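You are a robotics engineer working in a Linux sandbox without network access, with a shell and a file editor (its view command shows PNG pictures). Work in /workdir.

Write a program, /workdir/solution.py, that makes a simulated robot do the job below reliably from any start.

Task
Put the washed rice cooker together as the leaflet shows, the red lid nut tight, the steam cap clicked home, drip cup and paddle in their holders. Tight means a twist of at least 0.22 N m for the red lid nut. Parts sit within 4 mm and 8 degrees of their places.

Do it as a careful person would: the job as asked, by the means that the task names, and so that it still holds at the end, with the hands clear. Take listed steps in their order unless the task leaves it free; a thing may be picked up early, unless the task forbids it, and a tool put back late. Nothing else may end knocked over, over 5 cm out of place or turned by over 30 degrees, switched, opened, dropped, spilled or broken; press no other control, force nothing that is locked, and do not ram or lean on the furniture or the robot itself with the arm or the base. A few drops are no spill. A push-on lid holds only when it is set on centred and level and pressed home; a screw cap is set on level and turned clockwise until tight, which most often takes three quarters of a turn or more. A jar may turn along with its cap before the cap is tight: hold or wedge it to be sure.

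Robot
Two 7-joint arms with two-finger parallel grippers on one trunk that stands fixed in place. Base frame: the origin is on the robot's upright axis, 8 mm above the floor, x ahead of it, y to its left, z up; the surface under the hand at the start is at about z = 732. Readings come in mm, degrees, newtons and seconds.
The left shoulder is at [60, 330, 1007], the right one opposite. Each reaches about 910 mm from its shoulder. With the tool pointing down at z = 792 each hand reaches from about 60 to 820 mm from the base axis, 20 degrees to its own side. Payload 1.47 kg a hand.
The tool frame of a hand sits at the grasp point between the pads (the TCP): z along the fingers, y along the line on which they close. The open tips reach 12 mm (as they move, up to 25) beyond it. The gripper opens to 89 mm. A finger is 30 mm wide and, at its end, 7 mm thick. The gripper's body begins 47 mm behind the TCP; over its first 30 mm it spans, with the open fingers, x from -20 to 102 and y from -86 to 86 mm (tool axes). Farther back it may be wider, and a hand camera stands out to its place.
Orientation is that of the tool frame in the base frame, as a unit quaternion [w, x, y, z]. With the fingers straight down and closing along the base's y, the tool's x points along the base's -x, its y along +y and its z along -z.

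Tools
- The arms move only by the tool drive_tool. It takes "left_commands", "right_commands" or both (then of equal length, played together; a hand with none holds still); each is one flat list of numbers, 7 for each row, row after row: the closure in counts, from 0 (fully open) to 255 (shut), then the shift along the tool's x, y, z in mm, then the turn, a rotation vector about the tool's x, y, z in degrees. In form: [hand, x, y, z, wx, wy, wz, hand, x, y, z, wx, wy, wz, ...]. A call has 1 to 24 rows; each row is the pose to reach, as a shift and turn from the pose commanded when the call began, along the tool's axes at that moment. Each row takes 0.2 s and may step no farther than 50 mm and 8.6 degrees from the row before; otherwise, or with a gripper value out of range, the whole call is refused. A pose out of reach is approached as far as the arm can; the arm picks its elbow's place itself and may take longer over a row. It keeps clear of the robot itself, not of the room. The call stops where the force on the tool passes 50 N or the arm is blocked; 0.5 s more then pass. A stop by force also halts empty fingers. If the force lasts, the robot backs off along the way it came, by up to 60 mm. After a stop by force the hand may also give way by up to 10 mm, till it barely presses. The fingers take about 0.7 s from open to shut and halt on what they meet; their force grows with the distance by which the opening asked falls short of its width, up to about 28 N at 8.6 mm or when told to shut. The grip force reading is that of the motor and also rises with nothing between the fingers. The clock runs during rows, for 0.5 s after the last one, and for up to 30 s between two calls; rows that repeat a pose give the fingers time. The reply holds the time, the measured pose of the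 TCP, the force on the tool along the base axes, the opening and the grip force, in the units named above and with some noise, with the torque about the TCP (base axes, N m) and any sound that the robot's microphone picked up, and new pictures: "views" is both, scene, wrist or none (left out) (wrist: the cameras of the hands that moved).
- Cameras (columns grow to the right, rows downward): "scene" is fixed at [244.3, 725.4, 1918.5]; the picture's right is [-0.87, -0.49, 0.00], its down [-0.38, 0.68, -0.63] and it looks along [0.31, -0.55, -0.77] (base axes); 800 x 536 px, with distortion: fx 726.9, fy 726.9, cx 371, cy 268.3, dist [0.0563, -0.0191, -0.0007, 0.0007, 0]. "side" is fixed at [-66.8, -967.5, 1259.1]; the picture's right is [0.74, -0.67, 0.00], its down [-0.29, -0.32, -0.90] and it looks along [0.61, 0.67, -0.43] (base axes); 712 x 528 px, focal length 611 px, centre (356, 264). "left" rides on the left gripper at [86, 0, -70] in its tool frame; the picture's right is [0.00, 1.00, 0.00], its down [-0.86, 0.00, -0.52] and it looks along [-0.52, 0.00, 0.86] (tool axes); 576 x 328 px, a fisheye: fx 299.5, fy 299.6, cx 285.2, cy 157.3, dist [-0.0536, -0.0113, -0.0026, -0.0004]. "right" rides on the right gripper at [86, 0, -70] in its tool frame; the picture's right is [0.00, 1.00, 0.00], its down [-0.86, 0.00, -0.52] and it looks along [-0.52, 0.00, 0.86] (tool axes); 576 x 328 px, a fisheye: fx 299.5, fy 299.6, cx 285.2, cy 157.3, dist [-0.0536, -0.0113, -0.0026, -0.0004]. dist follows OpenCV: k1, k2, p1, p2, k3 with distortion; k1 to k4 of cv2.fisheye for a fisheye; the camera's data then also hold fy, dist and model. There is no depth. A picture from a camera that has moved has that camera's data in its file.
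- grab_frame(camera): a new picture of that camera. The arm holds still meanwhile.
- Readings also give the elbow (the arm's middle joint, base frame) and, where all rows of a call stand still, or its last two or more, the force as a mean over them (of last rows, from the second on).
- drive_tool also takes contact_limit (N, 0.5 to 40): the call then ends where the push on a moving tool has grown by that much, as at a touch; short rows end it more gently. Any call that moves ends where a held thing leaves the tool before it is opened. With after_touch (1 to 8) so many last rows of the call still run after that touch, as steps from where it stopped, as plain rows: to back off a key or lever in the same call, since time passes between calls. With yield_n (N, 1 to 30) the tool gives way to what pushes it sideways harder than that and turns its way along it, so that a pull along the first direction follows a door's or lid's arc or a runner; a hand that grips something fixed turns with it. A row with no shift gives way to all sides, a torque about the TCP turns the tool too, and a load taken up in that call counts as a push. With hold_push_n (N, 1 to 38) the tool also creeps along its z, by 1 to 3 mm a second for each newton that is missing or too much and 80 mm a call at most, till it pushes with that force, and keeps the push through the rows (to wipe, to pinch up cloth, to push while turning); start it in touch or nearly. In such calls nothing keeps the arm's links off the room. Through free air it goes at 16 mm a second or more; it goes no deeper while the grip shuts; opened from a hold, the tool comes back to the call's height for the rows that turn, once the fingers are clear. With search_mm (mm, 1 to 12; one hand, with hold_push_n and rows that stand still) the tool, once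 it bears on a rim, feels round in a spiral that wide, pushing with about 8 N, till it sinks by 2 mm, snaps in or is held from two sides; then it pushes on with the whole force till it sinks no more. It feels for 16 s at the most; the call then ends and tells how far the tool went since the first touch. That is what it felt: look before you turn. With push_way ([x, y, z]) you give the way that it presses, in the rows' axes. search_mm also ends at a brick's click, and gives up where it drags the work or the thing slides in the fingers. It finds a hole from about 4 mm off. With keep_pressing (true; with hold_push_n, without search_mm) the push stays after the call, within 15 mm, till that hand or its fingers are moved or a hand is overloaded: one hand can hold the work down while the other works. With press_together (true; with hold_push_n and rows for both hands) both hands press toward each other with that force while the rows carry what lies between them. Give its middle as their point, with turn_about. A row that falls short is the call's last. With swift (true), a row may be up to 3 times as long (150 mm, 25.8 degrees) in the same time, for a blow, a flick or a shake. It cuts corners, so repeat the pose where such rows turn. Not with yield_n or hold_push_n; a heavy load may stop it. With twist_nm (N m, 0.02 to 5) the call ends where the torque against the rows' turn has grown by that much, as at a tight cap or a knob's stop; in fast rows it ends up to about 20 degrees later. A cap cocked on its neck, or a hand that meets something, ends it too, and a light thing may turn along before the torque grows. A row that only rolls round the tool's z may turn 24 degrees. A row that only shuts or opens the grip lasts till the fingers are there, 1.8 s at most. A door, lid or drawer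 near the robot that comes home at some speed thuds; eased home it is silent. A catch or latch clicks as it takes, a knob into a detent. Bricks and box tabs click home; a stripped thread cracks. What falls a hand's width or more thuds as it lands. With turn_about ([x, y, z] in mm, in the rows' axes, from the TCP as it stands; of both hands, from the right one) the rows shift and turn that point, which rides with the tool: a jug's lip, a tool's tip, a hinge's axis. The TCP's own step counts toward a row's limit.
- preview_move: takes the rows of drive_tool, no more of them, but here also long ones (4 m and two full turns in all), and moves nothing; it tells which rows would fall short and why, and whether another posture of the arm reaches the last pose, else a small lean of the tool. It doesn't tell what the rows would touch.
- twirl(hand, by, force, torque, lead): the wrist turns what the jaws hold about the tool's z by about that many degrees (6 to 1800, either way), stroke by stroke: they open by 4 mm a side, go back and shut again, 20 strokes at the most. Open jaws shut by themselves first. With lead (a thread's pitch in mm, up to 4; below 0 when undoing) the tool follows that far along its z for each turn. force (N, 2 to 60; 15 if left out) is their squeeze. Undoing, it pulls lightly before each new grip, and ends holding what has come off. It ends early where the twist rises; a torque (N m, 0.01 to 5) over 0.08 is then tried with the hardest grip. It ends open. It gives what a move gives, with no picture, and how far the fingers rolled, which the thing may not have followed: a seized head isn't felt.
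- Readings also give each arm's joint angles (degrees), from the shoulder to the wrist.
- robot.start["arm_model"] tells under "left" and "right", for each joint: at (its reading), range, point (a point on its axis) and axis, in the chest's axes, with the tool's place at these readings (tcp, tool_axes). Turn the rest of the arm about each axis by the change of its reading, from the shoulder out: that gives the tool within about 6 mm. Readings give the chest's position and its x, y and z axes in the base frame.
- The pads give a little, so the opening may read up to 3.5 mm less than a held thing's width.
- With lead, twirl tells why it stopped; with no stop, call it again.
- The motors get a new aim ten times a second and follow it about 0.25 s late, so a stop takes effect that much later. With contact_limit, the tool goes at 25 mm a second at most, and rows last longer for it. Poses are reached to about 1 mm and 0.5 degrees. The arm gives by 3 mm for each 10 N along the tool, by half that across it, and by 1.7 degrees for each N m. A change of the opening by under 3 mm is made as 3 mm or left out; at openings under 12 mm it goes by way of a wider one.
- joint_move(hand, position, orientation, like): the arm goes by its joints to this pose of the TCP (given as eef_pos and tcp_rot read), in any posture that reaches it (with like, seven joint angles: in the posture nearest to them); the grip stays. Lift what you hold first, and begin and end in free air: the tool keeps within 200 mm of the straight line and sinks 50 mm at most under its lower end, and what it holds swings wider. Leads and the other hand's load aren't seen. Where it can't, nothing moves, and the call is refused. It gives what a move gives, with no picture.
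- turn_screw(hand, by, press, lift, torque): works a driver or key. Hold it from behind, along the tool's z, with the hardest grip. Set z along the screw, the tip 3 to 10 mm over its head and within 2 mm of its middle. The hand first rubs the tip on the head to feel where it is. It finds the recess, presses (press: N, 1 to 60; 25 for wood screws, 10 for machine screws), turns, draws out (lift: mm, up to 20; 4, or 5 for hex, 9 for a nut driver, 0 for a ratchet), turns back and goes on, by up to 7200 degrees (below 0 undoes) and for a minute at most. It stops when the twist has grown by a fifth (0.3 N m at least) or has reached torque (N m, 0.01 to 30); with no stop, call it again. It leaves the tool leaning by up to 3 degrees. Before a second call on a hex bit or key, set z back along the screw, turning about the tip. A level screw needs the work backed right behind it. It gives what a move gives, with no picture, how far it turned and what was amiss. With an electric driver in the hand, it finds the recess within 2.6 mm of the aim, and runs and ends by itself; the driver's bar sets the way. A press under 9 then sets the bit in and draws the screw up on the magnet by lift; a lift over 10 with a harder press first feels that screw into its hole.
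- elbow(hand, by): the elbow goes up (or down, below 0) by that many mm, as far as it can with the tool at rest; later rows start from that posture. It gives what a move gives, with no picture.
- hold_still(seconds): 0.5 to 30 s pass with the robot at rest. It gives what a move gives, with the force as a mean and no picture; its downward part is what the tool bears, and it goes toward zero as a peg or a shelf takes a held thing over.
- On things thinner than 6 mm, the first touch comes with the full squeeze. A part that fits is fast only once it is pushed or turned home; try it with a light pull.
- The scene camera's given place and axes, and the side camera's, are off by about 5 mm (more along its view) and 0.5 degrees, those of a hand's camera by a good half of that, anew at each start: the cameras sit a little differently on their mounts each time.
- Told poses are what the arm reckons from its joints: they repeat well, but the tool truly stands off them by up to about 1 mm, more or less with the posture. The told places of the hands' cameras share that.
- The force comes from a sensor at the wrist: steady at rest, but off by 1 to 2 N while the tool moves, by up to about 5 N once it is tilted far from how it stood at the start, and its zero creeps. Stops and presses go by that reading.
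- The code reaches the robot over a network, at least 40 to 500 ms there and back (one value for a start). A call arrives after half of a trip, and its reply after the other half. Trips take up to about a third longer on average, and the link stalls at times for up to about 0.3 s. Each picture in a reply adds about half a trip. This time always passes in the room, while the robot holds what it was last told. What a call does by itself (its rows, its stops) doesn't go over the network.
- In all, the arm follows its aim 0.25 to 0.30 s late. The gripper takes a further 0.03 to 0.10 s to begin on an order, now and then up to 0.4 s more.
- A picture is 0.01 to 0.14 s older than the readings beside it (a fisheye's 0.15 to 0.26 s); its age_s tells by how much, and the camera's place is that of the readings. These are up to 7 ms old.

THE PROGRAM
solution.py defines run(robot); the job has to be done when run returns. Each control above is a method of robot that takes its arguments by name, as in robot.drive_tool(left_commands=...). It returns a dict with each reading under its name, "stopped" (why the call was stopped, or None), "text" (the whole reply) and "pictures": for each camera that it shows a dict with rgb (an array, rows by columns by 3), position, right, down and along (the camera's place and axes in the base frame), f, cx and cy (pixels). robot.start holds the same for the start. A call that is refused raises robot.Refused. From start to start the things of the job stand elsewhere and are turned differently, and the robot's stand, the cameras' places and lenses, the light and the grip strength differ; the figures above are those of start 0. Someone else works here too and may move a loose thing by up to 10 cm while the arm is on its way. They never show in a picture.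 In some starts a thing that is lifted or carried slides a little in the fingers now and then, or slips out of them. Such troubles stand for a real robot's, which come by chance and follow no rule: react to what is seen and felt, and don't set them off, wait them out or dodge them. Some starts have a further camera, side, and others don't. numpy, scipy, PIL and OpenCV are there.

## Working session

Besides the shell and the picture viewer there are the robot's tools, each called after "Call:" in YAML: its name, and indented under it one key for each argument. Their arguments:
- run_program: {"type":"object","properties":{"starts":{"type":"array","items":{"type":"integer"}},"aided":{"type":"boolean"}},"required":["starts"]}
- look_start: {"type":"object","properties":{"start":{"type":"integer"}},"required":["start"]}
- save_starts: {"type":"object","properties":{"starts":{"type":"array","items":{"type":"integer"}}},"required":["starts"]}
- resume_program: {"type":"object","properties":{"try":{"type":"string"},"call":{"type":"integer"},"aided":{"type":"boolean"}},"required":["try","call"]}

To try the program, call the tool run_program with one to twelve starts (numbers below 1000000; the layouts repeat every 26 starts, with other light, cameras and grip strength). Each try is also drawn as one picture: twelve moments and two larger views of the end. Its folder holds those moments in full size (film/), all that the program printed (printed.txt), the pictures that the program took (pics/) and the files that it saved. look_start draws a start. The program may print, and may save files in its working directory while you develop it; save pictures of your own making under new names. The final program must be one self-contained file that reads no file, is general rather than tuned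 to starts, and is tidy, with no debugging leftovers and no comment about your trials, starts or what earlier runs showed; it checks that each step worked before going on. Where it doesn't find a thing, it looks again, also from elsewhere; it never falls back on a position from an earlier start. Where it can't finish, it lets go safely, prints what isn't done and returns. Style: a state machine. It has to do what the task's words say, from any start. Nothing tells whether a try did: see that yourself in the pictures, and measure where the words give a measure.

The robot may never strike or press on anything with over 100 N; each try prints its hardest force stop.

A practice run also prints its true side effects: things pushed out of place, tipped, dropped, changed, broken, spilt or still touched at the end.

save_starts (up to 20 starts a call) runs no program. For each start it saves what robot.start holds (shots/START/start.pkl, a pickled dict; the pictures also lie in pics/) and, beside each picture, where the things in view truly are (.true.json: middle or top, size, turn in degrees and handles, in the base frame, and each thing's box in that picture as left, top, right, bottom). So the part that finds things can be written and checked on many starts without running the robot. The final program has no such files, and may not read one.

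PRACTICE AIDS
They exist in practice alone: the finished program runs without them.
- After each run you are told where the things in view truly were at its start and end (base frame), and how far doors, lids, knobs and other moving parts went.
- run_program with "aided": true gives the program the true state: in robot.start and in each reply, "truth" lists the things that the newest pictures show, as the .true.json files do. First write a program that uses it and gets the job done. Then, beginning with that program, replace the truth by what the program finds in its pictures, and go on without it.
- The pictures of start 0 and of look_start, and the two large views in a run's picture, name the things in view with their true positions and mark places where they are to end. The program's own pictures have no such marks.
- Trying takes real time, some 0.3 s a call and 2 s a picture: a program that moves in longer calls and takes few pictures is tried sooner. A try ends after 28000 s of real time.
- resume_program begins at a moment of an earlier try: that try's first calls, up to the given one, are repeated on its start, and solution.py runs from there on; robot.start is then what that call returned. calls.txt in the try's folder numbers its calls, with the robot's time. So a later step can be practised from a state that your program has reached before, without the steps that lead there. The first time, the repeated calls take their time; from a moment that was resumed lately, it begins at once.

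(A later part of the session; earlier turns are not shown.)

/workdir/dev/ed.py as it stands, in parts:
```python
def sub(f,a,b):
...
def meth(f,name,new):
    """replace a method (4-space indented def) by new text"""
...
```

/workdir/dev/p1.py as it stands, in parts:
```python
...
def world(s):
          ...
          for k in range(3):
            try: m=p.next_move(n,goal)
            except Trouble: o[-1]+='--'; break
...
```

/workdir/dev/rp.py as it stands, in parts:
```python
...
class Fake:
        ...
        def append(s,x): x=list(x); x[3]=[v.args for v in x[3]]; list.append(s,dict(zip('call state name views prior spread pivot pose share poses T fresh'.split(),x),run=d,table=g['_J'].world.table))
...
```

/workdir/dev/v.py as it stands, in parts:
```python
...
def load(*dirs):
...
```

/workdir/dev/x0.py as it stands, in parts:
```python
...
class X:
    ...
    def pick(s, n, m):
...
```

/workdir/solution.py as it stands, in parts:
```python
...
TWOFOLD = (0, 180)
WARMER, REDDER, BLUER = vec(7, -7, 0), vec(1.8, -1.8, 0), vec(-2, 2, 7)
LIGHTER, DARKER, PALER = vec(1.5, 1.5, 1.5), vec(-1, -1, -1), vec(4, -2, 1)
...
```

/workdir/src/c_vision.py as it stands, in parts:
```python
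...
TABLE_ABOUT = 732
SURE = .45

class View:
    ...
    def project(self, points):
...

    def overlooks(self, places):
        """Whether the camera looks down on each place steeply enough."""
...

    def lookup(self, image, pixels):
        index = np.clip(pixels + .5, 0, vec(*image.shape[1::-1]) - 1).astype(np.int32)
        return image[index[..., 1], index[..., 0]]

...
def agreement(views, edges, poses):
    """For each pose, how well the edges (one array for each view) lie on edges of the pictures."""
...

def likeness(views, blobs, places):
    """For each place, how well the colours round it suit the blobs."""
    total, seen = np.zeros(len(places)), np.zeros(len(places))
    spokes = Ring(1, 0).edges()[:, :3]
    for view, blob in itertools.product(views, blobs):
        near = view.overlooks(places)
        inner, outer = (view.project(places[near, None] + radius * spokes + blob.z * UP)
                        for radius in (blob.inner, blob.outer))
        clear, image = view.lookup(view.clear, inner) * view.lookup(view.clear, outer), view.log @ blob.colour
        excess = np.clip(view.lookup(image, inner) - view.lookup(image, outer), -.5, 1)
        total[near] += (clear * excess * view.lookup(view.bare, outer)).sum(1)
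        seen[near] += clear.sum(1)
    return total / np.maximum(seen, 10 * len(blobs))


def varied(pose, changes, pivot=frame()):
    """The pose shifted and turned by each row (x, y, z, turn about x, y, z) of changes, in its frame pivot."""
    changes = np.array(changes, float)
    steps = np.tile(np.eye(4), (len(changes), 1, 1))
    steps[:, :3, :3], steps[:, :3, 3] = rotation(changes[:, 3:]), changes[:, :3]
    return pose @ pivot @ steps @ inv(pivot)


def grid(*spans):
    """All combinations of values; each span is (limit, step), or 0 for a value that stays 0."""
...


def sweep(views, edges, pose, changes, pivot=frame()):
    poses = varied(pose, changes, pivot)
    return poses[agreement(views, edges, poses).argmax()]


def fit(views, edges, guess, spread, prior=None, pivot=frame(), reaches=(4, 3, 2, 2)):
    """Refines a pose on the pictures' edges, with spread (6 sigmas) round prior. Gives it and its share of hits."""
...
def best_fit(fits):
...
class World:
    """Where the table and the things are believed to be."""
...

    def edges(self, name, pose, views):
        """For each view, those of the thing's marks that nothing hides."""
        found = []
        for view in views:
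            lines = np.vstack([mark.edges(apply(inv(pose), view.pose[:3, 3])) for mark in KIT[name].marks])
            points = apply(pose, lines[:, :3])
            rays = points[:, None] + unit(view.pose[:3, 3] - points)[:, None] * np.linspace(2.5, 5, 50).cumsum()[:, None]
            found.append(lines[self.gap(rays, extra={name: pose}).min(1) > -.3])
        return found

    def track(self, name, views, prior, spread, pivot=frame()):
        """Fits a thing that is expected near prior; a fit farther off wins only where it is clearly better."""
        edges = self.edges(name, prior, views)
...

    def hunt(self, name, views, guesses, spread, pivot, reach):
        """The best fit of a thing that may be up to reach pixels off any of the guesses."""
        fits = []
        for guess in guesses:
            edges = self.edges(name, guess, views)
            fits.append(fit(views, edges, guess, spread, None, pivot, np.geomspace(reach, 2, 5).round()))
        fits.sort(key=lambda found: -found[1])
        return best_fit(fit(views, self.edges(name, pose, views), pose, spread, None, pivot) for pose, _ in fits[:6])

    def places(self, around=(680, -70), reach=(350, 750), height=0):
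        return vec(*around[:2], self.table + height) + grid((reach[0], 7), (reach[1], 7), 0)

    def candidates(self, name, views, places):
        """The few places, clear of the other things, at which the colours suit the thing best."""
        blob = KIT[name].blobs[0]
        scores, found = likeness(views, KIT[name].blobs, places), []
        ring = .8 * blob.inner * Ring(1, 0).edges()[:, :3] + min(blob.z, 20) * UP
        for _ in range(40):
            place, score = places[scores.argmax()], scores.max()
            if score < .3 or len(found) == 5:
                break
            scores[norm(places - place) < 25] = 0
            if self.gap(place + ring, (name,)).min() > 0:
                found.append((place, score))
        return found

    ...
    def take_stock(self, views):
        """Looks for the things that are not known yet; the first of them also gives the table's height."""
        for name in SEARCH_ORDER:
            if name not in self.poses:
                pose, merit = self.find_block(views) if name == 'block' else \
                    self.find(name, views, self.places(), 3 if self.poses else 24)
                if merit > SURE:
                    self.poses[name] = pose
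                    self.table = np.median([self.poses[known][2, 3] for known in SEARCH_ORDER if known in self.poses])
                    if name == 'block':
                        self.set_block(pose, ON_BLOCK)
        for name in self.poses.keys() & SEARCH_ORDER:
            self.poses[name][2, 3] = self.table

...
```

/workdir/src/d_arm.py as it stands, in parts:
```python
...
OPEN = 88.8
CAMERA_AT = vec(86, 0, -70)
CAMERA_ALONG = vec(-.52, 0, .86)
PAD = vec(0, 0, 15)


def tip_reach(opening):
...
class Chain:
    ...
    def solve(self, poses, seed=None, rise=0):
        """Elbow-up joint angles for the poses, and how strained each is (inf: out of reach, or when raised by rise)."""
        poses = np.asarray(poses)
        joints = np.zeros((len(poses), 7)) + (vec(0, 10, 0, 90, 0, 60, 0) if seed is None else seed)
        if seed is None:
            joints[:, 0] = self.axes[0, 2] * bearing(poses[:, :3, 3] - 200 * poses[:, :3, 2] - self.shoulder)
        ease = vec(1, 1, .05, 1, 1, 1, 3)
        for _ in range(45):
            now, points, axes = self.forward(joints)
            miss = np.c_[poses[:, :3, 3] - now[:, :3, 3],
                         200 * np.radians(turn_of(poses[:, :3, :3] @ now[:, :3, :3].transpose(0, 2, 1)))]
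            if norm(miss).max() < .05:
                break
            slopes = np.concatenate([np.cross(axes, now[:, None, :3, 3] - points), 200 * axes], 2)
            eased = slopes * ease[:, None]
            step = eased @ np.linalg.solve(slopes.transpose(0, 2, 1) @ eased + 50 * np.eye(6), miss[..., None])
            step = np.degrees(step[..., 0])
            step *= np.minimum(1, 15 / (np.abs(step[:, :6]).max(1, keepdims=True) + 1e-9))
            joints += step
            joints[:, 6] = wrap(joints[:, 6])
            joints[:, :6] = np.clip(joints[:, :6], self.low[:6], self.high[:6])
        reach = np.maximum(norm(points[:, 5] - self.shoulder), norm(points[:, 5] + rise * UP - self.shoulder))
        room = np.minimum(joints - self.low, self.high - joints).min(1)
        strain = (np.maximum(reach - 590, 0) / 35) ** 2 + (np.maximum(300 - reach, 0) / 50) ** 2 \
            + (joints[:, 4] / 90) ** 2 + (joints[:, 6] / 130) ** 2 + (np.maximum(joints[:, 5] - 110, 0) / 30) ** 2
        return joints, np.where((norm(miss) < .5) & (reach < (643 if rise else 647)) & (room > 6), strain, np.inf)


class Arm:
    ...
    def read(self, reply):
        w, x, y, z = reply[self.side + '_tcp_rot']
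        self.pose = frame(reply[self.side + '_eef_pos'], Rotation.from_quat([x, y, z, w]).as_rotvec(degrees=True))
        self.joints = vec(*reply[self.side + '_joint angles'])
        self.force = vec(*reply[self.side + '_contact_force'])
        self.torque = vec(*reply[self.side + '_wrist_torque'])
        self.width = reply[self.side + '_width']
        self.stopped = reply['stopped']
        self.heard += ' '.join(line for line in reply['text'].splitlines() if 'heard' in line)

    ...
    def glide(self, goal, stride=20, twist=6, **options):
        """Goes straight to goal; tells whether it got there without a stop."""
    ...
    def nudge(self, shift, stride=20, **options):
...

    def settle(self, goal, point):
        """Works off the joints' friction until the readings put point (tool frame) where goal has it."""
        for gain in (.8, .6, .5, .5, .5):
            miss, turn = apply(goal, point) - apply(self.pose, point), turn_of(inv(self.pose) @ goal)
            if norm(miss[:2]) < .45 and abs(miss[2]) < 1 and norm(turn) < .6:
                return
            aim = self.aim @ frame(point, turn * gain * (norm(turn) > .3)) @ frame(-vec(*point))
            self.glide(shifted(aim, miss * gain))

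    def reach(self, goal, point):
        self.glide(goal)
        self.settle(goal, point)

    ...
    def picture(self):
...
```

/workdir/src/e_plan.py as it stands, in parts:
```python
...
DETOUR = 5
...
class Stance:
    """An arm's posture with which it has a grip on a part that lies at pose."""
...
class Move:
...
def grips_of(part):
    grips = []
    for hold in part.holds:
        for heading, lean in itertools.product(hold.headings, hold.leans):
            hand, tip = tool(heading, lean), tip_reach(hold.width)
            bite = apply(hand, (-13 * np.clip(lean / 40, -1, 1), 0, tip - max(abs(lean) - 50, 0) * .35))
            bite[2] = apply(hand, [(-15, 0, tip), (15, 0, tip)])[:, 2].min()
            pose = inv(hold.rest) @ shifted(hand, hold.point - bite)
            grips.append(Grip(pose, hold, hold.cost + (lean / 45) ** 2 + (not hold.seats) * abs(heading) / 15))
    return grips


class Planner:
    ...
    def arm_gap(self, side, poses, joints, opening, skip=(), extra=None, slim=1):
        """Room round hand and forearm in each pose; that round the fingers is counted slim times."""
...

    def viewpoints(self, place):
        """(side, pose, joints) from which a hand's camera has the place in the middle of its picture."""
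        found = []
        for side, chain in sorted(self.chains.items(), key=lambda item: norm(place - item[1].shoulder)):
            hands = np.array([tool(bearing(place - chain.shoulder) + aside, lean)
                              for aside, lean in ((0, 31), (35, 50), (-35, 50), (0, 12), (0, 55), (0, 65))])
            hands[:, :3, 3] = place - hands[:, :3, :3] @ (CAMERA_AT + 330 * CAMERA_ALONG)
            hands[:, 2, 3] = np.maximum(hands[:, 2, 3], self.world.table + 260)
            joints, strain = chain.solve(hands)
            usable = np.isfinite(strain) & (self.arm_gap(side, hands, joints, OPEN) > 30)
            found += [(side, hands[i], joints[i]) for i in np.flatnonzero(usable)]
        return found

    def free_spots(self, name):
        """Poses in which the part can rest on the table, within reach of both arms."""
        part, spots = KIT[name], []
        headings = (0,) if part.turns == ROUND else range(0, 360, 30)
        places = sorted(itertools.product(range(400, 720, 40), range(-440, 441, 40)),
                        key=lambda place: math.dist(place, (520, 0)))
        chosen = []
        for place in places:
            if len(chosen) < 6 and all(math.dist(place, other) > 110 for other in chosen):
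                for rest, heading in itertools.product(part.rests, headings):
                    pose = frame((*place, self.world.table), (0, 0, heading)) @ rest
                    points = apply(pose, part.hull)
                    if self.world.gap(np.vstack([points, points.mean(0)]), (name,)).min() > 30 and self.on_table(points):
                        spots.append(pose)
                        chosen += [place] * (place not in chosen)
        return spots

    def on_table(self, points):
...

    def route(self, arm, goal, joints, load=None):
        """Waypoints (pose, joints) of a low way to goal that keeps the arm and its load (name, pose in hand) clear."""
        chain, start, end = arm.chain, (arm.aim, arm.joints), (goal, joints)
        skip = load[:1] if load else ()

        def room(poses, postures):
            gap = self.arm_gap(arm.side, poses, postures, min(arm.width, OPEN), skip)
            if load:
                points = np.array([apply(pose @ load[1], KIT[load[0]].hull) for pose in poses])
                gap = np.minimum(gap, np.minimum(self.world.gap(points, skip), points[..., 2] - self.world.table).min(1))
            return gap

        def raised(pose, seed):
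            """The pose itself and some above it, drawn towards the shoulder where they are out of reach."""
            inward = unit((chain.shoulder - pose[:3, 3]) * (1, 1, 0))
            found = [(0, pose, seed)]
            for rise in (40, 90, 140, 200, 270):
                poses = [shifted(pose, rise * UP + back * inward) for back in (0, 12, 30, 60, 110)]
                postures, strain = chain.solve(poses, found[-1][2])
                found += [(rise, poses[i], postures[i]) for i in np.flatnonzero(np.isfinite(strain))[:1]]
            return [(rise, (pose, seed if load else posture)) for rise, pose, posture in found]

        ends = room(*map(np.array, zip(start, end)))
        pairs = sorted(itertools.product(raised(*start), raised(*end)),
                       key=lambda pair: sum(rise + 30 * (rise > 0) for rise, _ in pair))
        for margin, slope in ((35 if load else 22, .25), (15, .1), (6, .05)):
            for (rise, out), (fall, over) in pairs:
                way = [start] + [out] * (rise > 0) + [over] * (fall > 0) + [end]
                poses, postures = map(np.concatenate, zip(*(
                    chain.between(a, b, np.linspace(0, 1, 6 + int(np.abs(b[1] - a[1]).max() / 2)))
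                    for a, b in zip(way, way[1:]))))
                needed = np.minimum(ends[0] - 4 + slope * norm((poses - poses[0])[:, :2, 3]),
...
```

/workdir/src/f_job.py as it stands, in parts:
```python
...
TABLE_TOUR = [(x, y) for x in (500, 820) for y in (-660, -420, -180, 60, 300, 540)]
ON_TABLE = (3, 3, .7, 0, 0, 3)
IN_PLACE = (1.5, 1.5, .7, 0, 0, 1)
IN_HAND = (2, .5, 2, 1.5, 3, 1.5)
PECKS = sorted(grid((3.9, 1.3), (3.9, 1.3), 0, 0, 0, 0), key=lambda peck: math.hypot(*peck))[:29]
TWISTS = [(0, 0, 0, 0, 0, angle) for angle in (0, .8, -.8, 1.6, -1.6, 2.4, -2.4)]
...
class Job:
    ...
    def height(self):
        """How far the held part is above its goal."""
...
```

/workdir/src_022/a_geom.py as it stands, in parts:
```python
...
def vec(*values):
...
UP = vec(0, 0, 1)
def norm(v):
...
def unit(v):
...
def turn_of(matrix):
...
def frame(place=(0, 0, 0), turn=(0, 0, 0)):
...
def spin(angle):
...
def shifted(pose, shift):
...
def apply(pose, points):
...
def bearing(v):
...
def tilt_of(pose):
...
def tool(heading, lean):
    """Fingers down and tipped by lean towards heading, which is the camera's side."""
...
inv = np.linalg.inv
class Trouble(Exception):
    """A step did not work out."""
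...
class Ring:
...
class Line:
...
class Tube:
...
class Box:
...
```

View /workdir/dev/a.png

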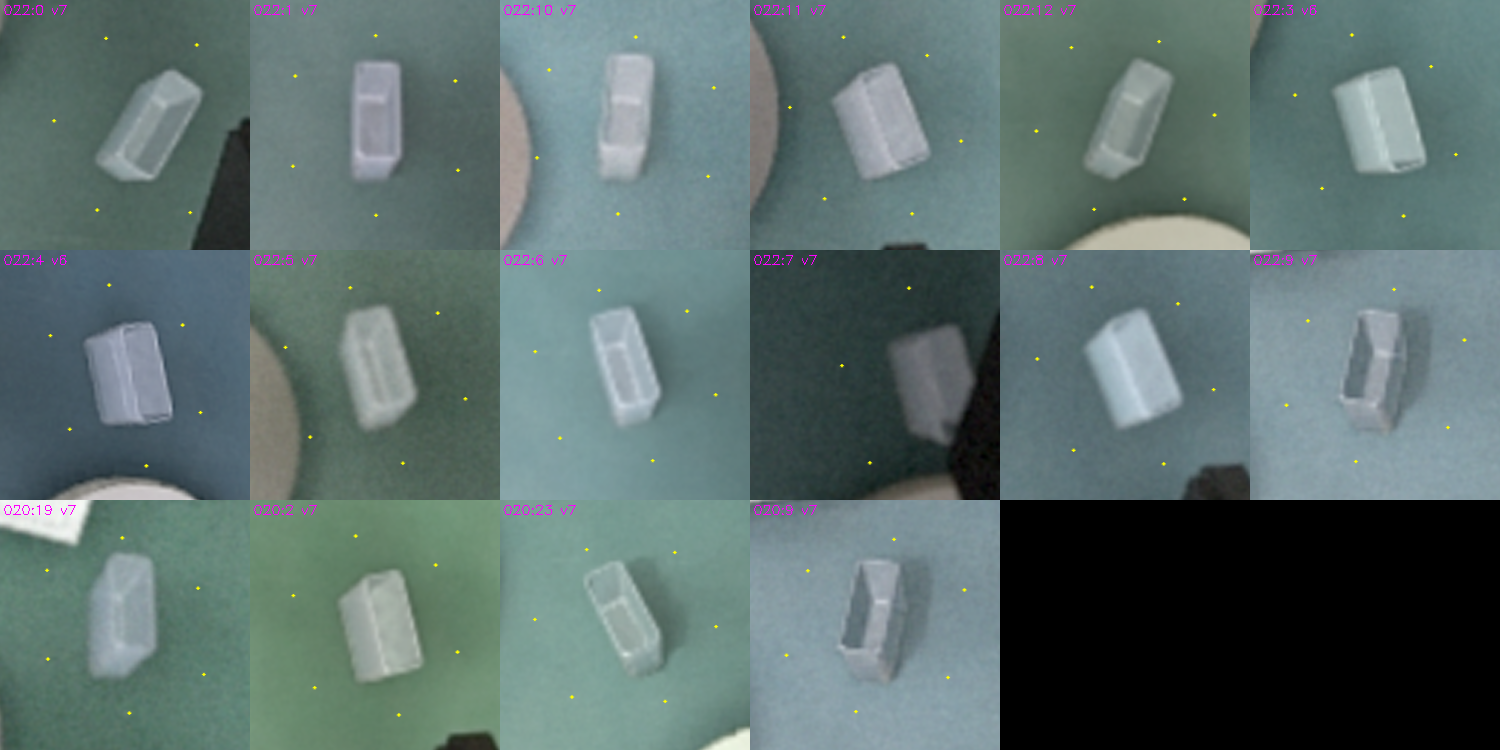

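```bash
cd /workdir; cat > src/b_kit.py <<'E'
# ---------------------------------------------------------------- the kit
# Each thing is described standing upright, with its foot at z = 0 and x pointing away from the user.

ROUND = tuple(range(0, 360, 15))
TWOFOLD = (0, 180)
WARMER, REDDER, BLUER = vec(7, -7, 0), vec(1.8, -1.8, 0), vec(-2, 2, 7)
LIGHTER, DARKER, PALER = vec(1.5, 1.5, 1.5), vec(-1, -1, -1), vec(7, -6, 1)


@dataclass
class Blob:
    """Round a thing's middle, there is more of this colour at radius inner than at outer."""
    inner: float
    outer: float
    colour: np.ndarray


@dataclass
class Hold:
    """A family of grips on a part in rest: the pads close on width round point, and stay above point's height.

    They open by play more. With touch, the tips first feel for what is under them and back off by that much.
    """
    point: tuple
    width: float
    headings: tuple
    leans: tuple
    play: float = 14
    cost: float = 0
    seats: bool = True
    touch: float = None
    rest: np.ndarray = field(default_factory=frame)


@dataclass
class Part:
    """Solids take up room; marks are edges to see, the outline first; middle is a height on the axis.

    The part slides by entry into its seat on host. In the fingers it may come to hang lower by sag.
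    """
    label: str
    solids: list
    marks: list
    middle: float
    blobs: list
    turns: tuple = (0,)
    holds: list = ()
    host: str = None
    seat: np.ndarray = None
    entry: float = 0
    sag: float = 30
    on_block: np.ndarray = None
    points_at: tuple = None
    rests: list = field(default_factory=lambda: [frame()])
    underside: list = ()

    def __post_init__(self):
        self.hull = np.array([point for solid in self.solids for point in solid.outline()])

    def centre(self, pose):
        return apply(pose, self.middle * UP)

    def level(self, pose):
        """A frame with the base's axes at the middle of the part, in the frame of the part at pose."""
        return inv(pose) @ frame(self.centre(pose))


def rectangle(x, y, z):
    return Line([(x, y, z), (-x, y, z), (-x, -y, z), (x, -y, z), (x, y, z)])


def pair(box):
    return [box, Box(box.x, (-box.y[1], -box.y[0]), box.z, box.bevel)]


def tipped(tilt, middle, height, roll=0):
    """A rest in which a part is tilted towards x, with its middle at height over the origin."""
    return frame((0, 0, height), (0, tilt, 0)) @ frame((0, 0, -middle), (0, 0, roll))


def righting(width, side, over):
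    """Grips with which to turn a part that lies on its side, and to lay down one that stands on its head."""
    return [Hold((0, 0, 4), width, TWOFOLD, (0,), cost=3, seats=False, rest=side),
            Hold((width / 2 - 19, 0, 3), width, (0,), (55, 62, 68), cost=2, seats=False, rest=over)]


POSTS = pair(Box((93.6, 106.2), (8.7, 18), (124, 149), 1.5))
HOLDERS = [Box((-29, 29), (113.2, 143), (48, 72.5), .5), Box((-33, 33), (-137.7, -123.1), (28, 70), .5)]
EARS = pair(Box((-20, 20), (93.5, 106), (92, 112), 2.5))
HANDLE = Box((-57.8, -44.1), (-25.9, 25.9), (24, 40), 2.5)
NUT_SIDE, NUT_OVER = tipped(90, 12, 19.5), tipped(180, 12, 11.5)
CAP_SIDE, CAP_OVER = tipped(90, 19, 19), tipped(180, 19, 7)
PIN_SIDE = tipped(83, 24.5, 7.5)
WEIGHT_SIDE, WEIGHT_OVER = tipped(90, 13, 13), tipped(180, 13, 12.5)
PADDLE_FLAT = tipped(90, 32, 5)
CUP_SIDE, CUP_END, CUP_OVER = tipped(90, 24, 10.5, 90), tipped(90, 24, 24.5), tipped(180, 24, 24, 90)

KIT = {
    'body': Part(
        'cooker body',
        [Tube(106.5, 0, 120, 81), Tube(101, 0, 123, 85), Tube(90, 0, 33), Box((-125, -90), (-56, 56), (0, 100)),
         *POSTS, *HOLDERS],
        [Ring(101.4, 125), Ring(80.8, 122), *POSTS, *HOLDERS],
        124, [Blob(92, 150, WARMER)]),
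    'block': Part(
        'draining block',
        [Box((-65, 65), (-50, 50), (0, 22)), Box((27, 43), (-35, 35), (0, 42))],
        [rectangle(65, 50, 22)],
        22, [], TWOFOLD),
    'pot': Part(
        'inner pot',
        [Tube(79, 0, 94, 75.5), Tube(88, 90, 94, 75.5), Tube(79, 0, 3), *EARS],
        [Ring(87.9, 94.3), Ring(75.4, 94.3), *EARS],
        94, [Blob(72, 105, DARKER)], TWOFOLD,
        [Hold((0, 100, 94.3), 12, TWOFOLD, range(0, 91, 10), touch=0)],
        'body', frame((0, 0, 35)), 92, sag=45),
    'insert': Part(
        'steaming insert',
        [Tube(68.5, 0, 16), Tube(5, 16, 44), Tube(8, 44, 61.5)],
        [Ring(68.7, 16.5), Tube(7.9, 44, 61.4), Ring(7.9, 61.4)],
        16, [Blob(58, 82, WARMER), Blob(28, 82, WARMER)], ROUND,
        [Hold((0, 0, 38), 16, (0,), (0, 8, 15, 22))],
        'pot', frame((0, 0, 4)), 92),
    'gasket': Part(
        'sealing gasket',
        [Tube(87.3, 8, 14, 70), Tube(74, 0, 14, 70)],
        [Ring(87.3, 14), Ring(69.4, 14)],
        14, [Blob(78, 102, WARMER), Blob(78, 52, WARMER)], ROUND,
        [Hold((0, 78.3, 5), 19, TWOFOLD, (0, 15, 30))],
        'pot', frame((0, 0, 88)), 8),
    'plate': Part(
        'pressure plate',
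        [Tube(86.5, 6, 10), Tube(68, 0, 10), Tube(7, 10, 47), Tube(4.7, 10, 53, at=(52, 0)),
         Box((85, 105.5), (-7.6, 7.6), (6, 10))],
        [Ring(86.5, 10), Line([(87, -7.6, 10), (105.3, -7.6, 10), (105.3, 7.6, 10), (87, 7.6, 10)]),
         Tube(4.7, 12, 53, at=(52, 0)), Ring(4.7, 53, (52, 0)), Tube(6.8, 12, 30)],
        10, [Blob(75, 100, WARMER), Blob(35, 100, WARMER)], (0,),
        [Hold((0, 0, 13), 14, ROUND, (0, 15, 30, 45, 55, 65))],
        'gasket', frame((0, 0, 7.6)), 14, points_at=(100, 0, 0)),
    'lid': Part(
        'lid shell',
        [Tube(88, 0, 19), Tube(85, 0, 23), HANDLE],
        [Ring(86.1, 22), Ring(7.7, 24), Ring(5.5, 24, (52, 0)), Ring(5.3, 24, (12, 52)), Ring(9.4, 24, (12, 52)),
         Ring(8.5, 24, (12, -52)), HANDLE],
        23, [Blob(74, 108, WARMER), Blob(74, 108, LIGHTER), Blob(28, 108, LIGHTER)], (0,),
        [Hold((-51, 0, 26), 14, (90, 270), (0, 15, -15, 30))],
        'plate', frame((0, 0, 9.4)), 44),
    'nut': Part(
        'red lid nut',
        [Tube(19.5, 0, 22)],
        [Ring(18.9, 23.5)],
        12, [Blob(9, 42, REDDER)], ROUND,
        [Hold((0, 0, 5), 41, (0,), (0, 12, 25, 40)),
         Hold((4, 0, 7), 41, (180,), (58, 65), cost=2, rest=NUT_SIDE), *righting(41, NUT_SIDE, NUT_OVER)],
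        'lid', frame((0, 0, 24)), 14,
        rests=[frame(), NUT_SIDE, NUT_OVER], underside=[Ring(19.5, 0), Tube(19.6, 0, 22)]),
    'cap': Part(
        'steam cap',
        [Tube(19, 12, 22), Tube(14, 12, 26), Tube(8, 0, 12)],
        [Ring(19.2, 22.8), Ring(9.7, 26.3), Ring(8.2, 26.3), Ring(5.2, 26.3), Ring(3.7, 26.3)],
        19, [Blob(13, 32, DARKER)], ROUND,
        [Hold((0, 0, 15), 38, (0,), (0, 15, 30, 45, 55)),
         Hold((9, 0, 7), 38, (0,), (0,), cost=4, rest=CAP_SIDE),
         Hold((11, 0, 4), 38, (0,), (-15,), cost=3, rest=CAP_SIDE), *righting(38, CAP_SIDE, CAP_OVER)],
        'lid', frame((12, -52, 12)), 12, on_block=frame((-35, -20, 10)),
        rests=[frame(), tipped(47.5, 19, 18.7), CAP_SIDE, CAP_OVER],
        underside=[Ring(19.2, 12), Ring(8.1, 0), Tube(8.1, 0, 12)]),
    'pin': Part(
        'float pin',
        [Tube(7, 20, 29), Tube(4.5, 0, 20)],
        [Ring(6.9, 29), Tube(4.6, 0, 17), Ring(4.3, 0)],
        24.5, [Blob(3, 18, REDDER)], ROUND,
        [Hold((0, 0, 21), 14, (0,), (0, 15, 30, 45, 55)), Hold((11.5, 0, 2), 14, (0,), (0,), cost=4, rest=PIN_SIDE),
         Hold((0, 0, 2), 14, TWOFOLD, (0, 45), cost=3, seats=False, rest=PIN_SIDE)],
        'lid', frame((12, 52, 4)), 20, on_block=frame((-40, 25, 5)),
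        rests=[frame(), PIN_SIDE], underside=[Ring(7, 20), Tube(7.1, 20, 29)]),
    'weight': Part(
        'pressure weight',
        [Tube(13, 0, 23), Tube(7, 0, 25.5)],
        [Ring(13, 24), Tube(13, 0, 23), Ring(13, 0)],
        13, [Blob(6, 32, DARKER), Blob(6, 32, WARMER)], ROUND,
        [Hold((0, 0, 6), 26, (0,), (0, 15, 30, 45)),
         Hold((3, 0, 2), 26, (180,), (58, 65), cost=2, rest=WEIGHT_SIDE), *righting(26, WEIGHT_SIDE, WEIGHT_OVER)],
        'lid', frame((52, 0, 28)), 16, rests=[frame(), WEIGHT_SIDE, WEIGHT_OVER], underside=[Ring(5.5, 0)]),
    'paddle': Part(
        'rice paddle',
        [Box((-2.5, 2.5), (-28, 28), (0, 62)), Box((-5, 5), (-10, 10), (62, 165))],
        [Box((-5.2, 5.2), (-10, 10), (80, 165), 3), Line([(0, -22, -.3), (0, 22, -.3)]),
         *(Line([(0, side * 27.8, 12), (0, side * 27.8, 54.5), (0, side * 10, 81)]) for side in (-1, 1))],
        32, [Blob(17, 48, WARMER), Blob(17, 48, LIGHTER)], TWOFOLD,
        [Hold((0, 0, 130), 20, (0,), (0, 20, -20, 40, -40)),
         Hold((93, 0, 1.5), 20, (180,), (25, 35, 45, 55), touch=1.5, rest=PADDLE_FLAT),
         Hold((75, 0, 1.5), 20, TWOFOLD, (0,), cost=3, seats=False, touch=1.5, rest=PADDLE_FLAT)],
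        'body', frame((0, -130.5, 30), (0, 0, 90)), 41, sag=60, on_block=frame((35, 0, 5)), rests=[PADDLE_FLAT]),
    'cup': Part(
        'drip cup',
        pair(Box((-25, 25), (9.5, 11), (0, 48))),
        [rectangle(24.9, 10.8, 48), rectangle(23.7, 9.6, 48), Box((-24.9, 24.9), (-10.8, 10.8), (0, 48), 1, .03)],
        24, [Blob(7, 48, PALER)], TWOFOLD,
        [Hold((0, 5, 37), 50, (90,), (0, 10, 15, 20)), Hold((0, -3, 37), 50, (90,), (0, 15)),
         Hold((0, 0, 37), 50, (90,), (30, 45, 60)), Hold((0, 0, 30), 22, (0,), (0, 15, 30, 45)),
         Hold((-14, 0, 30), 22, (0,), (35, 45, 55, 65), cost=1),
         Hold((-10, 0, 28), 22, (-45, -30, -15, 15, 30, 45), (45, 55, 65), play=50, cost=6, seats=False),
         Hold((0, 0, 2), 49, (180,), (55, 62), cost=2, seats=False, rest=CUP_SIDE),
         Hold((0, 0, 3), 49, TWOFOLD, (0,), cost=3, seats=False, rest=CUP_SIDE),
         Hold((2, 0, 18), 21, (180,), (55, 62), cost=2, seats=False, rest=CUP_END),
         Hold((0, 0, 22), 21, TWOFOLD, (0,), cost=3, seats=False, rest=CUP_END),
         Hold((-7, 0, 14), 49, (0,), (62, 68), cost=2, seats=False, rest=CUP_OVER),
         Hold((0, 0, 18), 21, (90,), (0, 55, 62), cost=2, seats=False, rest=CUP_OVER)],
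        'body', frame((0, 127.8, 50)), 23, rests=[frame(), CUP_SIDE, CUP_END, CUP_OVER]),
}
ORDER = [name for name, part in KIT.items() if part.host]
ON_BLOCK = [name for name, part in KIT.items() if part.on_block is not None]
SEARCH_ORDER = ['gasket', 'lid', 'pot', 'body', 'insert', 'plate', 'nut', 'block', 'weight', 'cup']


E
cd dev; python - <<'E'
from ed import *
sub('b',"WARMER, REDDER, BLUER = vec(7, -7, 0), vec(1.8, -1.8, 0), vec(-2, 2, 7)","WARMER, REDDER = vec(7, -7, 0), vec(1.8, -1.8, 0)")
# ---- arm
sub('d',"""        self.stopped = reply['stopped']
""","""        self.stopped = reply['stopped'] or ('out of reach' if 'out of reach' in reply['text'] else None)
""")
sub('d',"""            + (joints[:, 4] / 90) ** 2 + (joints[:, 6] / 130) ** 2 + (np.maximum(joints[:, 5] - 110, 0) / 30) ** 2
""","""            + (joints[:, 4] / 90) ** 2 + (joints[:, 6] / 130) ** 2 + (np.maximum(joints[:, 5] - 110, 0) / 30) ** 2 \\
            + np.clip((2 * STRAIGHT_WRIST - joints[:, 5]) / STRAIGHT_WRIST, 0, 2.5)
""")
sub('d',"PAD = vec(0, 0, 15)\n","PAD = vec(0, 0, 15)\nSTRAIGHT_WRIST = 10\n")
meth('d','settle','''
    def settle(self, goal, point):
        """Works off the joints' friction until the readings put point (tool frame) where goal has it."""
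        for gain in (.8, .6, .5, .5, .5):
            miss, turn = apply(goal, point) - apply(self.pose, point), turn_of(inv(self.pose) @ goal)
            if norm(miss[:2]) < .45 and abs(miss[2]) < 1 and norm(turn) < .6:
                return
            if norm(miss) > 8:
                raise Trouble('the %s arm does not get to its place' % self.side)
            aim = self.aim @ frame(point, turn * gain * (norm(turn) > .3)) @ frame(-vec(*point))
            self.glide(shifted(aim, miss * gain))
''')
meth('d','sink','''
    def sink(self, goal, limit, stride=4, up=UP):
        """Goes straight against up to goal's level; tells whether something that bears limit stopped it."""
        for _ in range(4):
            before = self.pose
            if self.nudge((goal - self.pose)[:3, 3] @ up * up, stride, contact_limit=limit):
                return False
            if (before - self.pose)[:3, 3] @ up < 1:
                break
        return True
''')
# ---- vision
s=open('../src/c_vision.py').read()
a=s.index('def likeness'); b=s.index('def varied')
s=s[:a]+'''def likeness(views, blobs, centres, on_table):
    """For each centre, how well the colours round it suit the blobs."""
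    total, seen = np.zeros(len(centres)), np.zeros(len(centres))
    spokes = Ring(1, 0).edges()[:, :3]
    for view, blob in itertools.product(views, blobs):
        near = view.overlooks(centres)
        inner, outer = (view.project(centres[near, None] + radius * spokes) for radius in (blob.inner, blob.outer))
        clear, image = view.lookup(view.clear, inner) * view.lookup(view.clear, outer), view.log @ blob.colour
        excess = np.clip(view.lookup(image, inner) - view.lookup(image, outer), -.5 * on_table, 1)
        total[near] += (clear * excess * (view.lookup(view.bare, outer) if on_table else 1)).sum(1)
        seen[near] += clear.sum(1)
    return total / np.maximum(seen, 10 * len(blobs))


'''+s[b:]
s=s.replace('''    return poses[agreement(views, edges, poses).argmax()]
''','''    scores = [agreement(views, edges, some) for some in np.array_split(poses, 1 + len(poses) // 2000)]
    return poses[np.concatenate(scores).argmax()]
''').replace('SURE = .45','SURE = .52')
open('../src/c_vision.py','w').write(s)
meth('c','edges','''
    def edges(self, name, pose, views):
        """For each view, those of the thing's marks that nothing hides."""
        return [self.visible(name, pose, view.pose[:3, 3]) for view in views]

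    def visible(self, name, pose, eye):
        marks = [*KIT[name].marks, *KIT[name].underside * (tilt_of(pose) > 30)]
        lines = np.vstack([mark.edges(apply(inv(pose), eye)) for mark in marks])
        points = apply(pose, lines[:, :3])
        rays = points[:, None] + unit(eye - points)[:, None] * np.linspace(2.5, 5, 50).cumsum()[:, None]
        return lines[self.gap(rays, extra={name: pose}).min(1) > -.3]
''')
meth('c','hunt','''
    def hunt(self, name, views, guesses, spread, pivot, reach):
        """The best fit of a thing that may be up to reach pixels off any of the guesses."""
        reaches = np.geomspace(reach, 2, 5).round()
        rough = [(*fit(views, self.edges(name, guess, views), guess, spread, guess, pivot, reaches), guess)
                 for guess in guesses]
        return best_fit(fit(views, self.edges(name, pose, views), pose, spread, guess, pivot)
                        for pose, _, guess in sorted(rough, key=lambda found: -found[1])[:6])

    def follow(self, name, riders, views):
        """Finds a thing in the views again if it was shoved aside, and moves its riders along with it."""
        old = self.poses[name]
        views = [view for view in views if view.shows(KIT[name].centre(old))]
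        if len(views) > 1 and self.track(name, views, old, ON_TABLE)[1] < .45:
            edges = [lines[::1 + len(lines) // 50] for lines in self.edges(name, old, views[:1])]
            guess = sweep(views[:1], edges, old, grid((105, 3), (105, 3), 0, 0, 0, (44, 4)))
            pose, share = self.hunt(name, views, varied(guess, grid(0, 0, 0, 0, 0, (40, 8))), SEARCHED, frame(), 8)
            if share > .6:
                self.move([name, *riders], pose @ inv(old))

    def move(self, names, change):
        self.poses.update({name: change @ self.poses[name] for name in names})
''')
sub('c','''    def lookup(self''','''    def shows(self, place):
        return self.overlooks(place) and self.lookup(self.clear, self.project(place))

    def lookup(self''')
sub('c','SURE = .52\n','''SURE = .52
ON_TABLE = (3, 3, .7, 0, 0, 3)
IN_PLACE = (1.5, 1.5, .7, 0, 0, 1)
IN_HAND = (2, .5, 2, 1.5, 3, 1.5)
SEARCHED = (9, 9, 1, 0, 0, 9)
PROPPED = (9, 9, 12, 9, 9, 9)
''')
sub('f','''ON_TABLE = (3, 3, .7, 0, 0, 3)
IN_PLACE = (1.5, 1.5, .7, 0, 0, 1)
IN_HAND = (2, .5, 2, 1.5, 3, 1.5)
''','')
meth('c','places','''
    def places(self, around=(680, -70), reach=(350, 750), height=0):
        return vec(*around[:2], self.table + height) + grid((reach[0], 7), (reach[1], 7), 0)
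''')
meth('c','candidates','''
    def candidates(self, name, views, centres, on_table):
        """The few centres, clear of the other things, at which the colours suit the thing best."""
        blob = KIT[name].blobs[0]
        scores, found = likeness(views, KIT[name].blobs, centres, on_table), []
        ring = .8 * blob.inner * Ring(1, 0).edges()[:, :3]
        for _ in range(40):
            centre, score = centres[scores.argmax()], scores.max()
            if score < .27 or len(found) == 5:
                break
            scores[norm(centres - centre) < 25] = 0
            low = vec(*centre[:2], min(centre[2], self.table + 20)) if on_table else centre
            if self.gap(low + ring, (name,)).min() > 0:
                found.append((centre, score))
        return found
''')
meth('c','find','''
    def find(self, name, views, places, rest=frame(), leeway=1, on_table=True):
        """The pose in which the thing has this rest at one of the places, and how sure that is."""
        part, fits = KIT[name], [(None, 0)]
        level, spread = part.level(rest), (9, 9, leeway, 0, 0, 9)
        circular = isinstance(part.marks[0], Ring) and tilt_of(rest) % 180 < 1
        from_above = World().visible(name, rest, 1e4 * UP)
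        outline = part.marks[0].edges() if circular else from_above
        span = (min(.6 * (part.blobs[0].outer - part.blobs[0].inner), 27.5), 2.5)
        changes = grid(span, span, leeway > 4 and (leeway, 4), 0, 0, not circular and (180, 6))
        for centre, score in self.candidates(name, views, places + part.centre(rest), on_table):
            if math.sqrt(score) < best_fit(fits)[1]:
                break
            near = [view for view in views if view.overlooks(centre)]
            pose = sweep(near, [outline] * len(near), frame(centre) @ inv(level), changes, level)
            pose, _ = fit(near, [outline] * len(near), pose, spread, pivot=level)
            guesses = [self.aligned(name, near, pose)] if circular else varied(pose, END_FOR_END, level)
            pose, share = self.hunt(name, near, guesses, spread, level, 4)
            fits.append((pose, share * math.sqrt(score)))
        return best_fit(fits)

    def aligned(self, name, views, pose):
        """A thing with a round outline at pose, turned about its axis so that its other marks fit as well."""
        part = KIT[name]
        if part.turns == ROUND or not isinstance(part.marks[0], Ring):
            return pose
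        marks = np.vstack([mark.edges(1e4 * UP) for mark in part.marks[1:]])
        return sweep(views, [marks] * len(views), pose, grid(0, 0, 0, 0, 0, (180, 1)))

    def find_fallen(self, name, views, around, reach):
        """The pose of a part that lies near around in any way, and how sure that is."""
        part, fits = KIT[name], [(None, 0)]
        places = self.places(around, (reach, reach))
        fits += [self.find(name, views, places, rest) for rest in part.rests]
        for shelf in {'block', 'lid'} - {name}:
            level = places * (1, 1, 0) + KIT[shelf].centre(self.poses[shelf])[2] * UP
            level = level[self.gap(level, (name,)) < 2]
            if len(level):
                fits += [self.find(name, views, level, rest, 2, False) for rest in part.rests]
        if best_fit(fits)[1] < .7:
            pose, merit = self.find_propped(name, views, around, reach)
            fits.append((pose, merit - .1))
        return best_fit(fits)

    def find_propped(self, name, views, around, reach):
        """The pose of a part that lies tilted on or against other things, and how sure that is."""
        part, fits = KIT[name], [(None, 0)]
        blob, middle = part.blobs[0], frame(part.middle * UP)
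        step = 7 + blob.inner / 20
        centres = vec(*around[:2], self.table + 110) + grid((reach, step), (reach, step), (102, step))
        centres = centres[self.gap(centres, (name,)) < norm(part.hull - part.middle * UP).max()]
        flat = len(part.rests) == 1
        rests = [frame(turn=(0, tilt, 0)) @ part.rests[0] for tilt in (-35, -10, 22)] if flat else part.rests
        attitudes = [spin(turn) @ frame(turn=turn_of(rest)) @ inv(middle) for rest in rests for turn in range(0, 360, 24)]
        span = (1.6 * step, .4 * step)
        for centre, score in self.candidates(name, views, centres, False)[:3] if len(centres) else ():
            near, guesses = [view for view in views if view.overlooks(centre)], []
            for pose in frame(centre) @ attitudes:
                round_disc = flat and isinstance(part.marks[0], Ring)
                edges = [part.marks[0].edges()] * len(near) if round_disc else self.edges(name, pose, near)
                pose = sweep(near, edges, pose, grid(span, span, span, 0, 0, 0))
                guesses.append(fit(near, edges, pose, PROPPED, pivot=middle, reaches=(8, 5, 3, 2)))
            guesses.sort(key=lambda found: -found[1])
            pose, share = self.hunt(name, near, [self.aligned(name, near, pose) for pose, _ in guesses[:8]],
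                                    PROPPED, middle, 4)
            fits.append((pose, share * min(1, math.sqrt(2 * score))))
        return best_fit(fits)
''')
sub('c','PROPPED = (9, 9, 12, 9, 9, 9)\n','''PROPPED = (9, 9, 12, 9, 9, 9)
END_FOR_END = [(0, 0, 0, 0, 0, angle) for angle in (0, 90, 180, 270)]
''')
sub('c',"self.find(name, views, self.places(), 3 if self.poses else 24)","self.find(name, views, self.places(), leeway=3 if self.poses else 24)")
# ---- planner
sub('e',"hold.cost + (lean / 45) ** 2 + (not hold.seats) * abs(heading) / 15","hold.cost + (lean / 45) ** 2")
meth('e','stances','''
    def stances(self, name, side, grip, poses, rise=50):
        """For each of the poses, the best way to have this grip on the part there and to lift it by rise."""
        turns, chain = KIT[name].turns, self.chains[side]
        options = (np.array(poses)[:, None] @ np.array([spin(turn) for turn in turns])).reshape(-1, 4, 4)
        hands = options @ grip.pose
        joints, cost = np.zeros((len(options), 7)), np.full(len(options), np.inf)
        near = (hands[:, 2, 2] < .05) & (norm(hands[:, :3, 3] - 247 * hands[:, :3, 2] - chain.shoulder) < 720) \\
            & (abs(hands[:, 2, 1]) < np.where(abs(options[:, 2, 2]) < .2, .2, .6))
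        if near.any():
            joints[near], cost[near] = chain.solve(hands[near], rise=rise)
        found = []
        for pose, rows in zip(poses, np.arange(len(options)).reshape(len(poses), -1)):
            some = rows[np.isfinite(cost[rows])]
            if len(some):
                gap = self.arm_gap(side, hands[some], joints[some], grip.opening, extra={name: pose}, slim=3)
                cost[some] += np.where(gap > 1, 4 / np.maximum(gap, 1), np.inf) + 3 * abs(hands[some, 2, 1])
            best = rows[cost[rows].argmin()]
            found.append(Stance(options[best], joints[best], cost[best]))
        return found
''')
meth('e','viewpoints','''
    def viewpoints(self, place, distance):
        """(side, pose, joints) from which a hand's camera has the place in the middle of its picture."""
        found = []
        for side, chain in sorted(self.chains.items(), key=lambda item: norm(place - item[1].shoulder)):
            hands = np.array([tool(bearing(place - chain.shoulder) + aside, lean)
                              for aside, lean in ((0, 22), (45, 55), (-45, 55), (0, 38), (0, 55), (0, 5), (0, 68))])
            hands[:, :3, 3] = place - hands[:, :3, :3] @ (CAMERA_AT + distance * CAMERA_ALONG)
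            joints, strain = chain.solve(hands)
            usable = np.isfinite(strain) & (self.arm_gap(side, hands, joints, OPEN) > 30)
            found += [(side, hands[i], joints[i]) for i in np.flatnonzero(usable)]
        return found if len(found) > 2 or distance > 450 else found + self.viewpoints(place, distance + 70)
''')
meth('e','free_spots','''
    def free_spots(self, name):
        """Poses in which the part can rest on the table, within reach of both arms and no more upset than it is."""
        part, spots, chosen = KIT[name], [], []
        rests = [rest for i, rest in enumerate(part.rests) if not i or tilt_of(rest) < tilt_of(self.world.poses[name]) + 15]
        attitudes = [spin(heading) @ rest for rest in rests
                     for heading in ((0,) if part.turns == ROUND and tilt_of(rest) % 180 < 1 else range(0, 360, 30))]
        places = itertools.product(range(400, 720, 40), range(-440, 441, 40))
        for place in sorted(places, key=lambda place: math.dist(place, (520, 0))):
            if len(chosen) < 8 and all(math.dist(place, other) > 110 for other in chosen):
                for pose in frame((*place, self.world.table)) @ attitudes:
                    points = apply(pose, part.hull)
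                    if self.world.gap(np.vstack([points, points.mean(0)]), (name,)).min() > 30 and self.on_table(points):
                        spots.append(pose)
                        chosen += [place] * (place not in chosen)
        return spots
''')
meth('e','next_move','''
    def next_move(self, name, goal, failed):
        """The move that takes the part to goal or, where no grip suits both ends, to a resting spot on the way there.

        The grips of the failed moves are avoided.
        """
        part, moves = KIT[name], []
        for side, grip in itertools.product(self.chains, grips_of(part)):
            grip.cost += sum(side == move.side and np.allclose(grip.pose, move.grip.pose) for move in failed) ** 2 / 2
            moves.append(Move(side, grip, *self.stances(name, side, grip, [self.world.poses[name]]),
                              *self.stances(name, side, grip, [goal], part.entry + part.sag), final=True))
            moves[-1].put.cost += 0 if grip.hold.seats else np.inf
        best = min(moves, key=lambda move: move.cost)
        spots = self.free_spots(name) if best.cost > DETOUR else []
        if spots:
            best = self.by_way_of(name, moves, spots)
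        if not np.isfinite(best.cost):
            raise Trouble('no grip found for the %s' % part.label)
        return best

    def by_way_of(self, name, moves, spots):
        """The first of the cheapest series of moves, where the grip may be changed at any of the spots."""
        moves = sorted(moves, key=lambda move: move.grip.cost + move.pick.cost)[:8] \\
            + sorted(moves, key=lambda move: move.grip.cost + move.put.cost)[:8] \\
            + [move for move in moves if 45 < tilt_of(move.grip.hold.rest) < max(map(tilt_of, spots)) + 1]
        stances = [self.stances(name, move.side, move.grip, spots) + [move.put] for move in moves]
        costs = np.array([[stance.cost for stance in row] for row in stances])
        grips, to_go = vec(*(move.grip.cost for move in moves)), np.r_[[np.inf] * len(spots), 0]
        for _ in range(3):
            to_go[:-1] = DETOUR / 2 + (costs[:, :-1].T + grips + (costs + to_go).min(1)).min(1)
        totals = (costs + to_go).T + grips + [move.pick.cost for move in moves]
        spot, way = np.unravel_index(totals.argmin(), totals.shape)
        if spot == len(spots) or not np.isfinite(totals.min()):
            return moves[way]
        return Move(moves[way].side, moves[way].grip, moves[way].pick, stances[way][spot])

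    def way_out(self, name, move):
        """A move that ends the given one on a free spot of the table."""
        spots = self.free_spots(name)
        puts = self.stances(name, move.side, move.grip, spots) if spots else []
        put = min(puts, key=lambda stance: stance.cost, default=move.pick)
        return Move(move.side, move.grip, move.pick, put if np.isfinite(put.cost) else move.pick)
''')
sub('e','''        """Waypoints (pose, joints) of a low way to goal that keeps the arm and its load (name, pose in hand) clear."""
''','''        """Waypoints (pose, joints) of a low way to goal that keeps the arm and its load (name, pose in hand) clear.

        A gentle way rises and falls in straight lines, so its waypoints have the joints of the pose under them.
        """
''')
sub('e',"def route(self, arm, goal, joints, load=None):","def route(self, arm, goal, joints, load, gentle):")
sub('e',"seed if load else posture","seed if gentle else posture")
sub('e',"((35 if load else 22, .25), (15, .1), (6, .05))","((min(KIT[load[0]].sag, 45) if load else 22, .25), (15, .1), (6, .05))")
E
cat d2.py p1.py
```

```text
from v import *
for d in sorted(glob.glob('/workdir/runs/016_*')):
    V=load(d.split('/')[-1]); P={}
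    for v in V: P.update(v.P)
    if 'block' not in P: P['block']=P['paddle']@frame((-35,0,-5))
    w=World(); w.table=P['body'][2,3]; o=d[-3:]
    for n in('block','nut','weight','cup'):
        w.poses={k:p for k,p in P.items() if k not in('cap','pin','paddle',n)}
        o+=' %s '%n+' '.join('%.2f%s'%(s,'*%d'%norm(p-P[n][:3,3]) if norm(p-P[n][:3,3])<45 else '') for p,s in w.candidates(n,V,w.places()))
    print(o, [np.round(likeness(V,KIT[n].blobs,np.array([(P['block']@spin(t)@KIT[n].on_block)[:3,3] for t in TWOFOLD])),2) for n in('cap','pin')])
from v import *
exec(open('/workdir/src/e_plan.py').read())
def world(s):
    st=pickle.load(open(f'/workdir/shots/{s}/start.pkl','rb')); d=things(s)
    w=World(); p=Planner(w,{k:Chain(st,k) for k in('left','right')})
    w.poses={n:tpose(n,d[k]) for n,k in NAMES.items() if k in d}; w.table=w.poses['body'][2,3]
    if 'block' not in w.poses: w.poses['block']=w.poses['paddle']@frame((-35,0,-5))
    p.mark_table(); return w,p
if __name__=='__main__':
  for s in range(int(sys.argv[1]),int(sys.argv[2])):
    w,p=world(s); o=[]; t=time.time()
    for n in ORDER:
        goal=w.seat_of(n)
        if n in sys.argv[3:] or len(sys.argv)==3:
          o.append(n+':')
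          for k in range(3):
            try: m=p.next_move(n,goal)
            except Trouble: o[-1]+='--'; break
            o[-1]+=f'{m.side[0]}{(180-tilt_of(m.grip.pose))*np.sign(m.grip.pose[2,0]+1e-6):.0f}'+(f'w{m.grip.hold.width:.0f}h{bearing(m.grip.pose[:3,1])+90:.0f}' if n=='cup' else '')+f'/{m.cost:.0f}'; w.poses[n]=m.put.pose
            if m.final: break
            o[-1]+='>'
        w.poses[n]=goal
    print(s,*o,'%.1f'%(time.time()-t))
```

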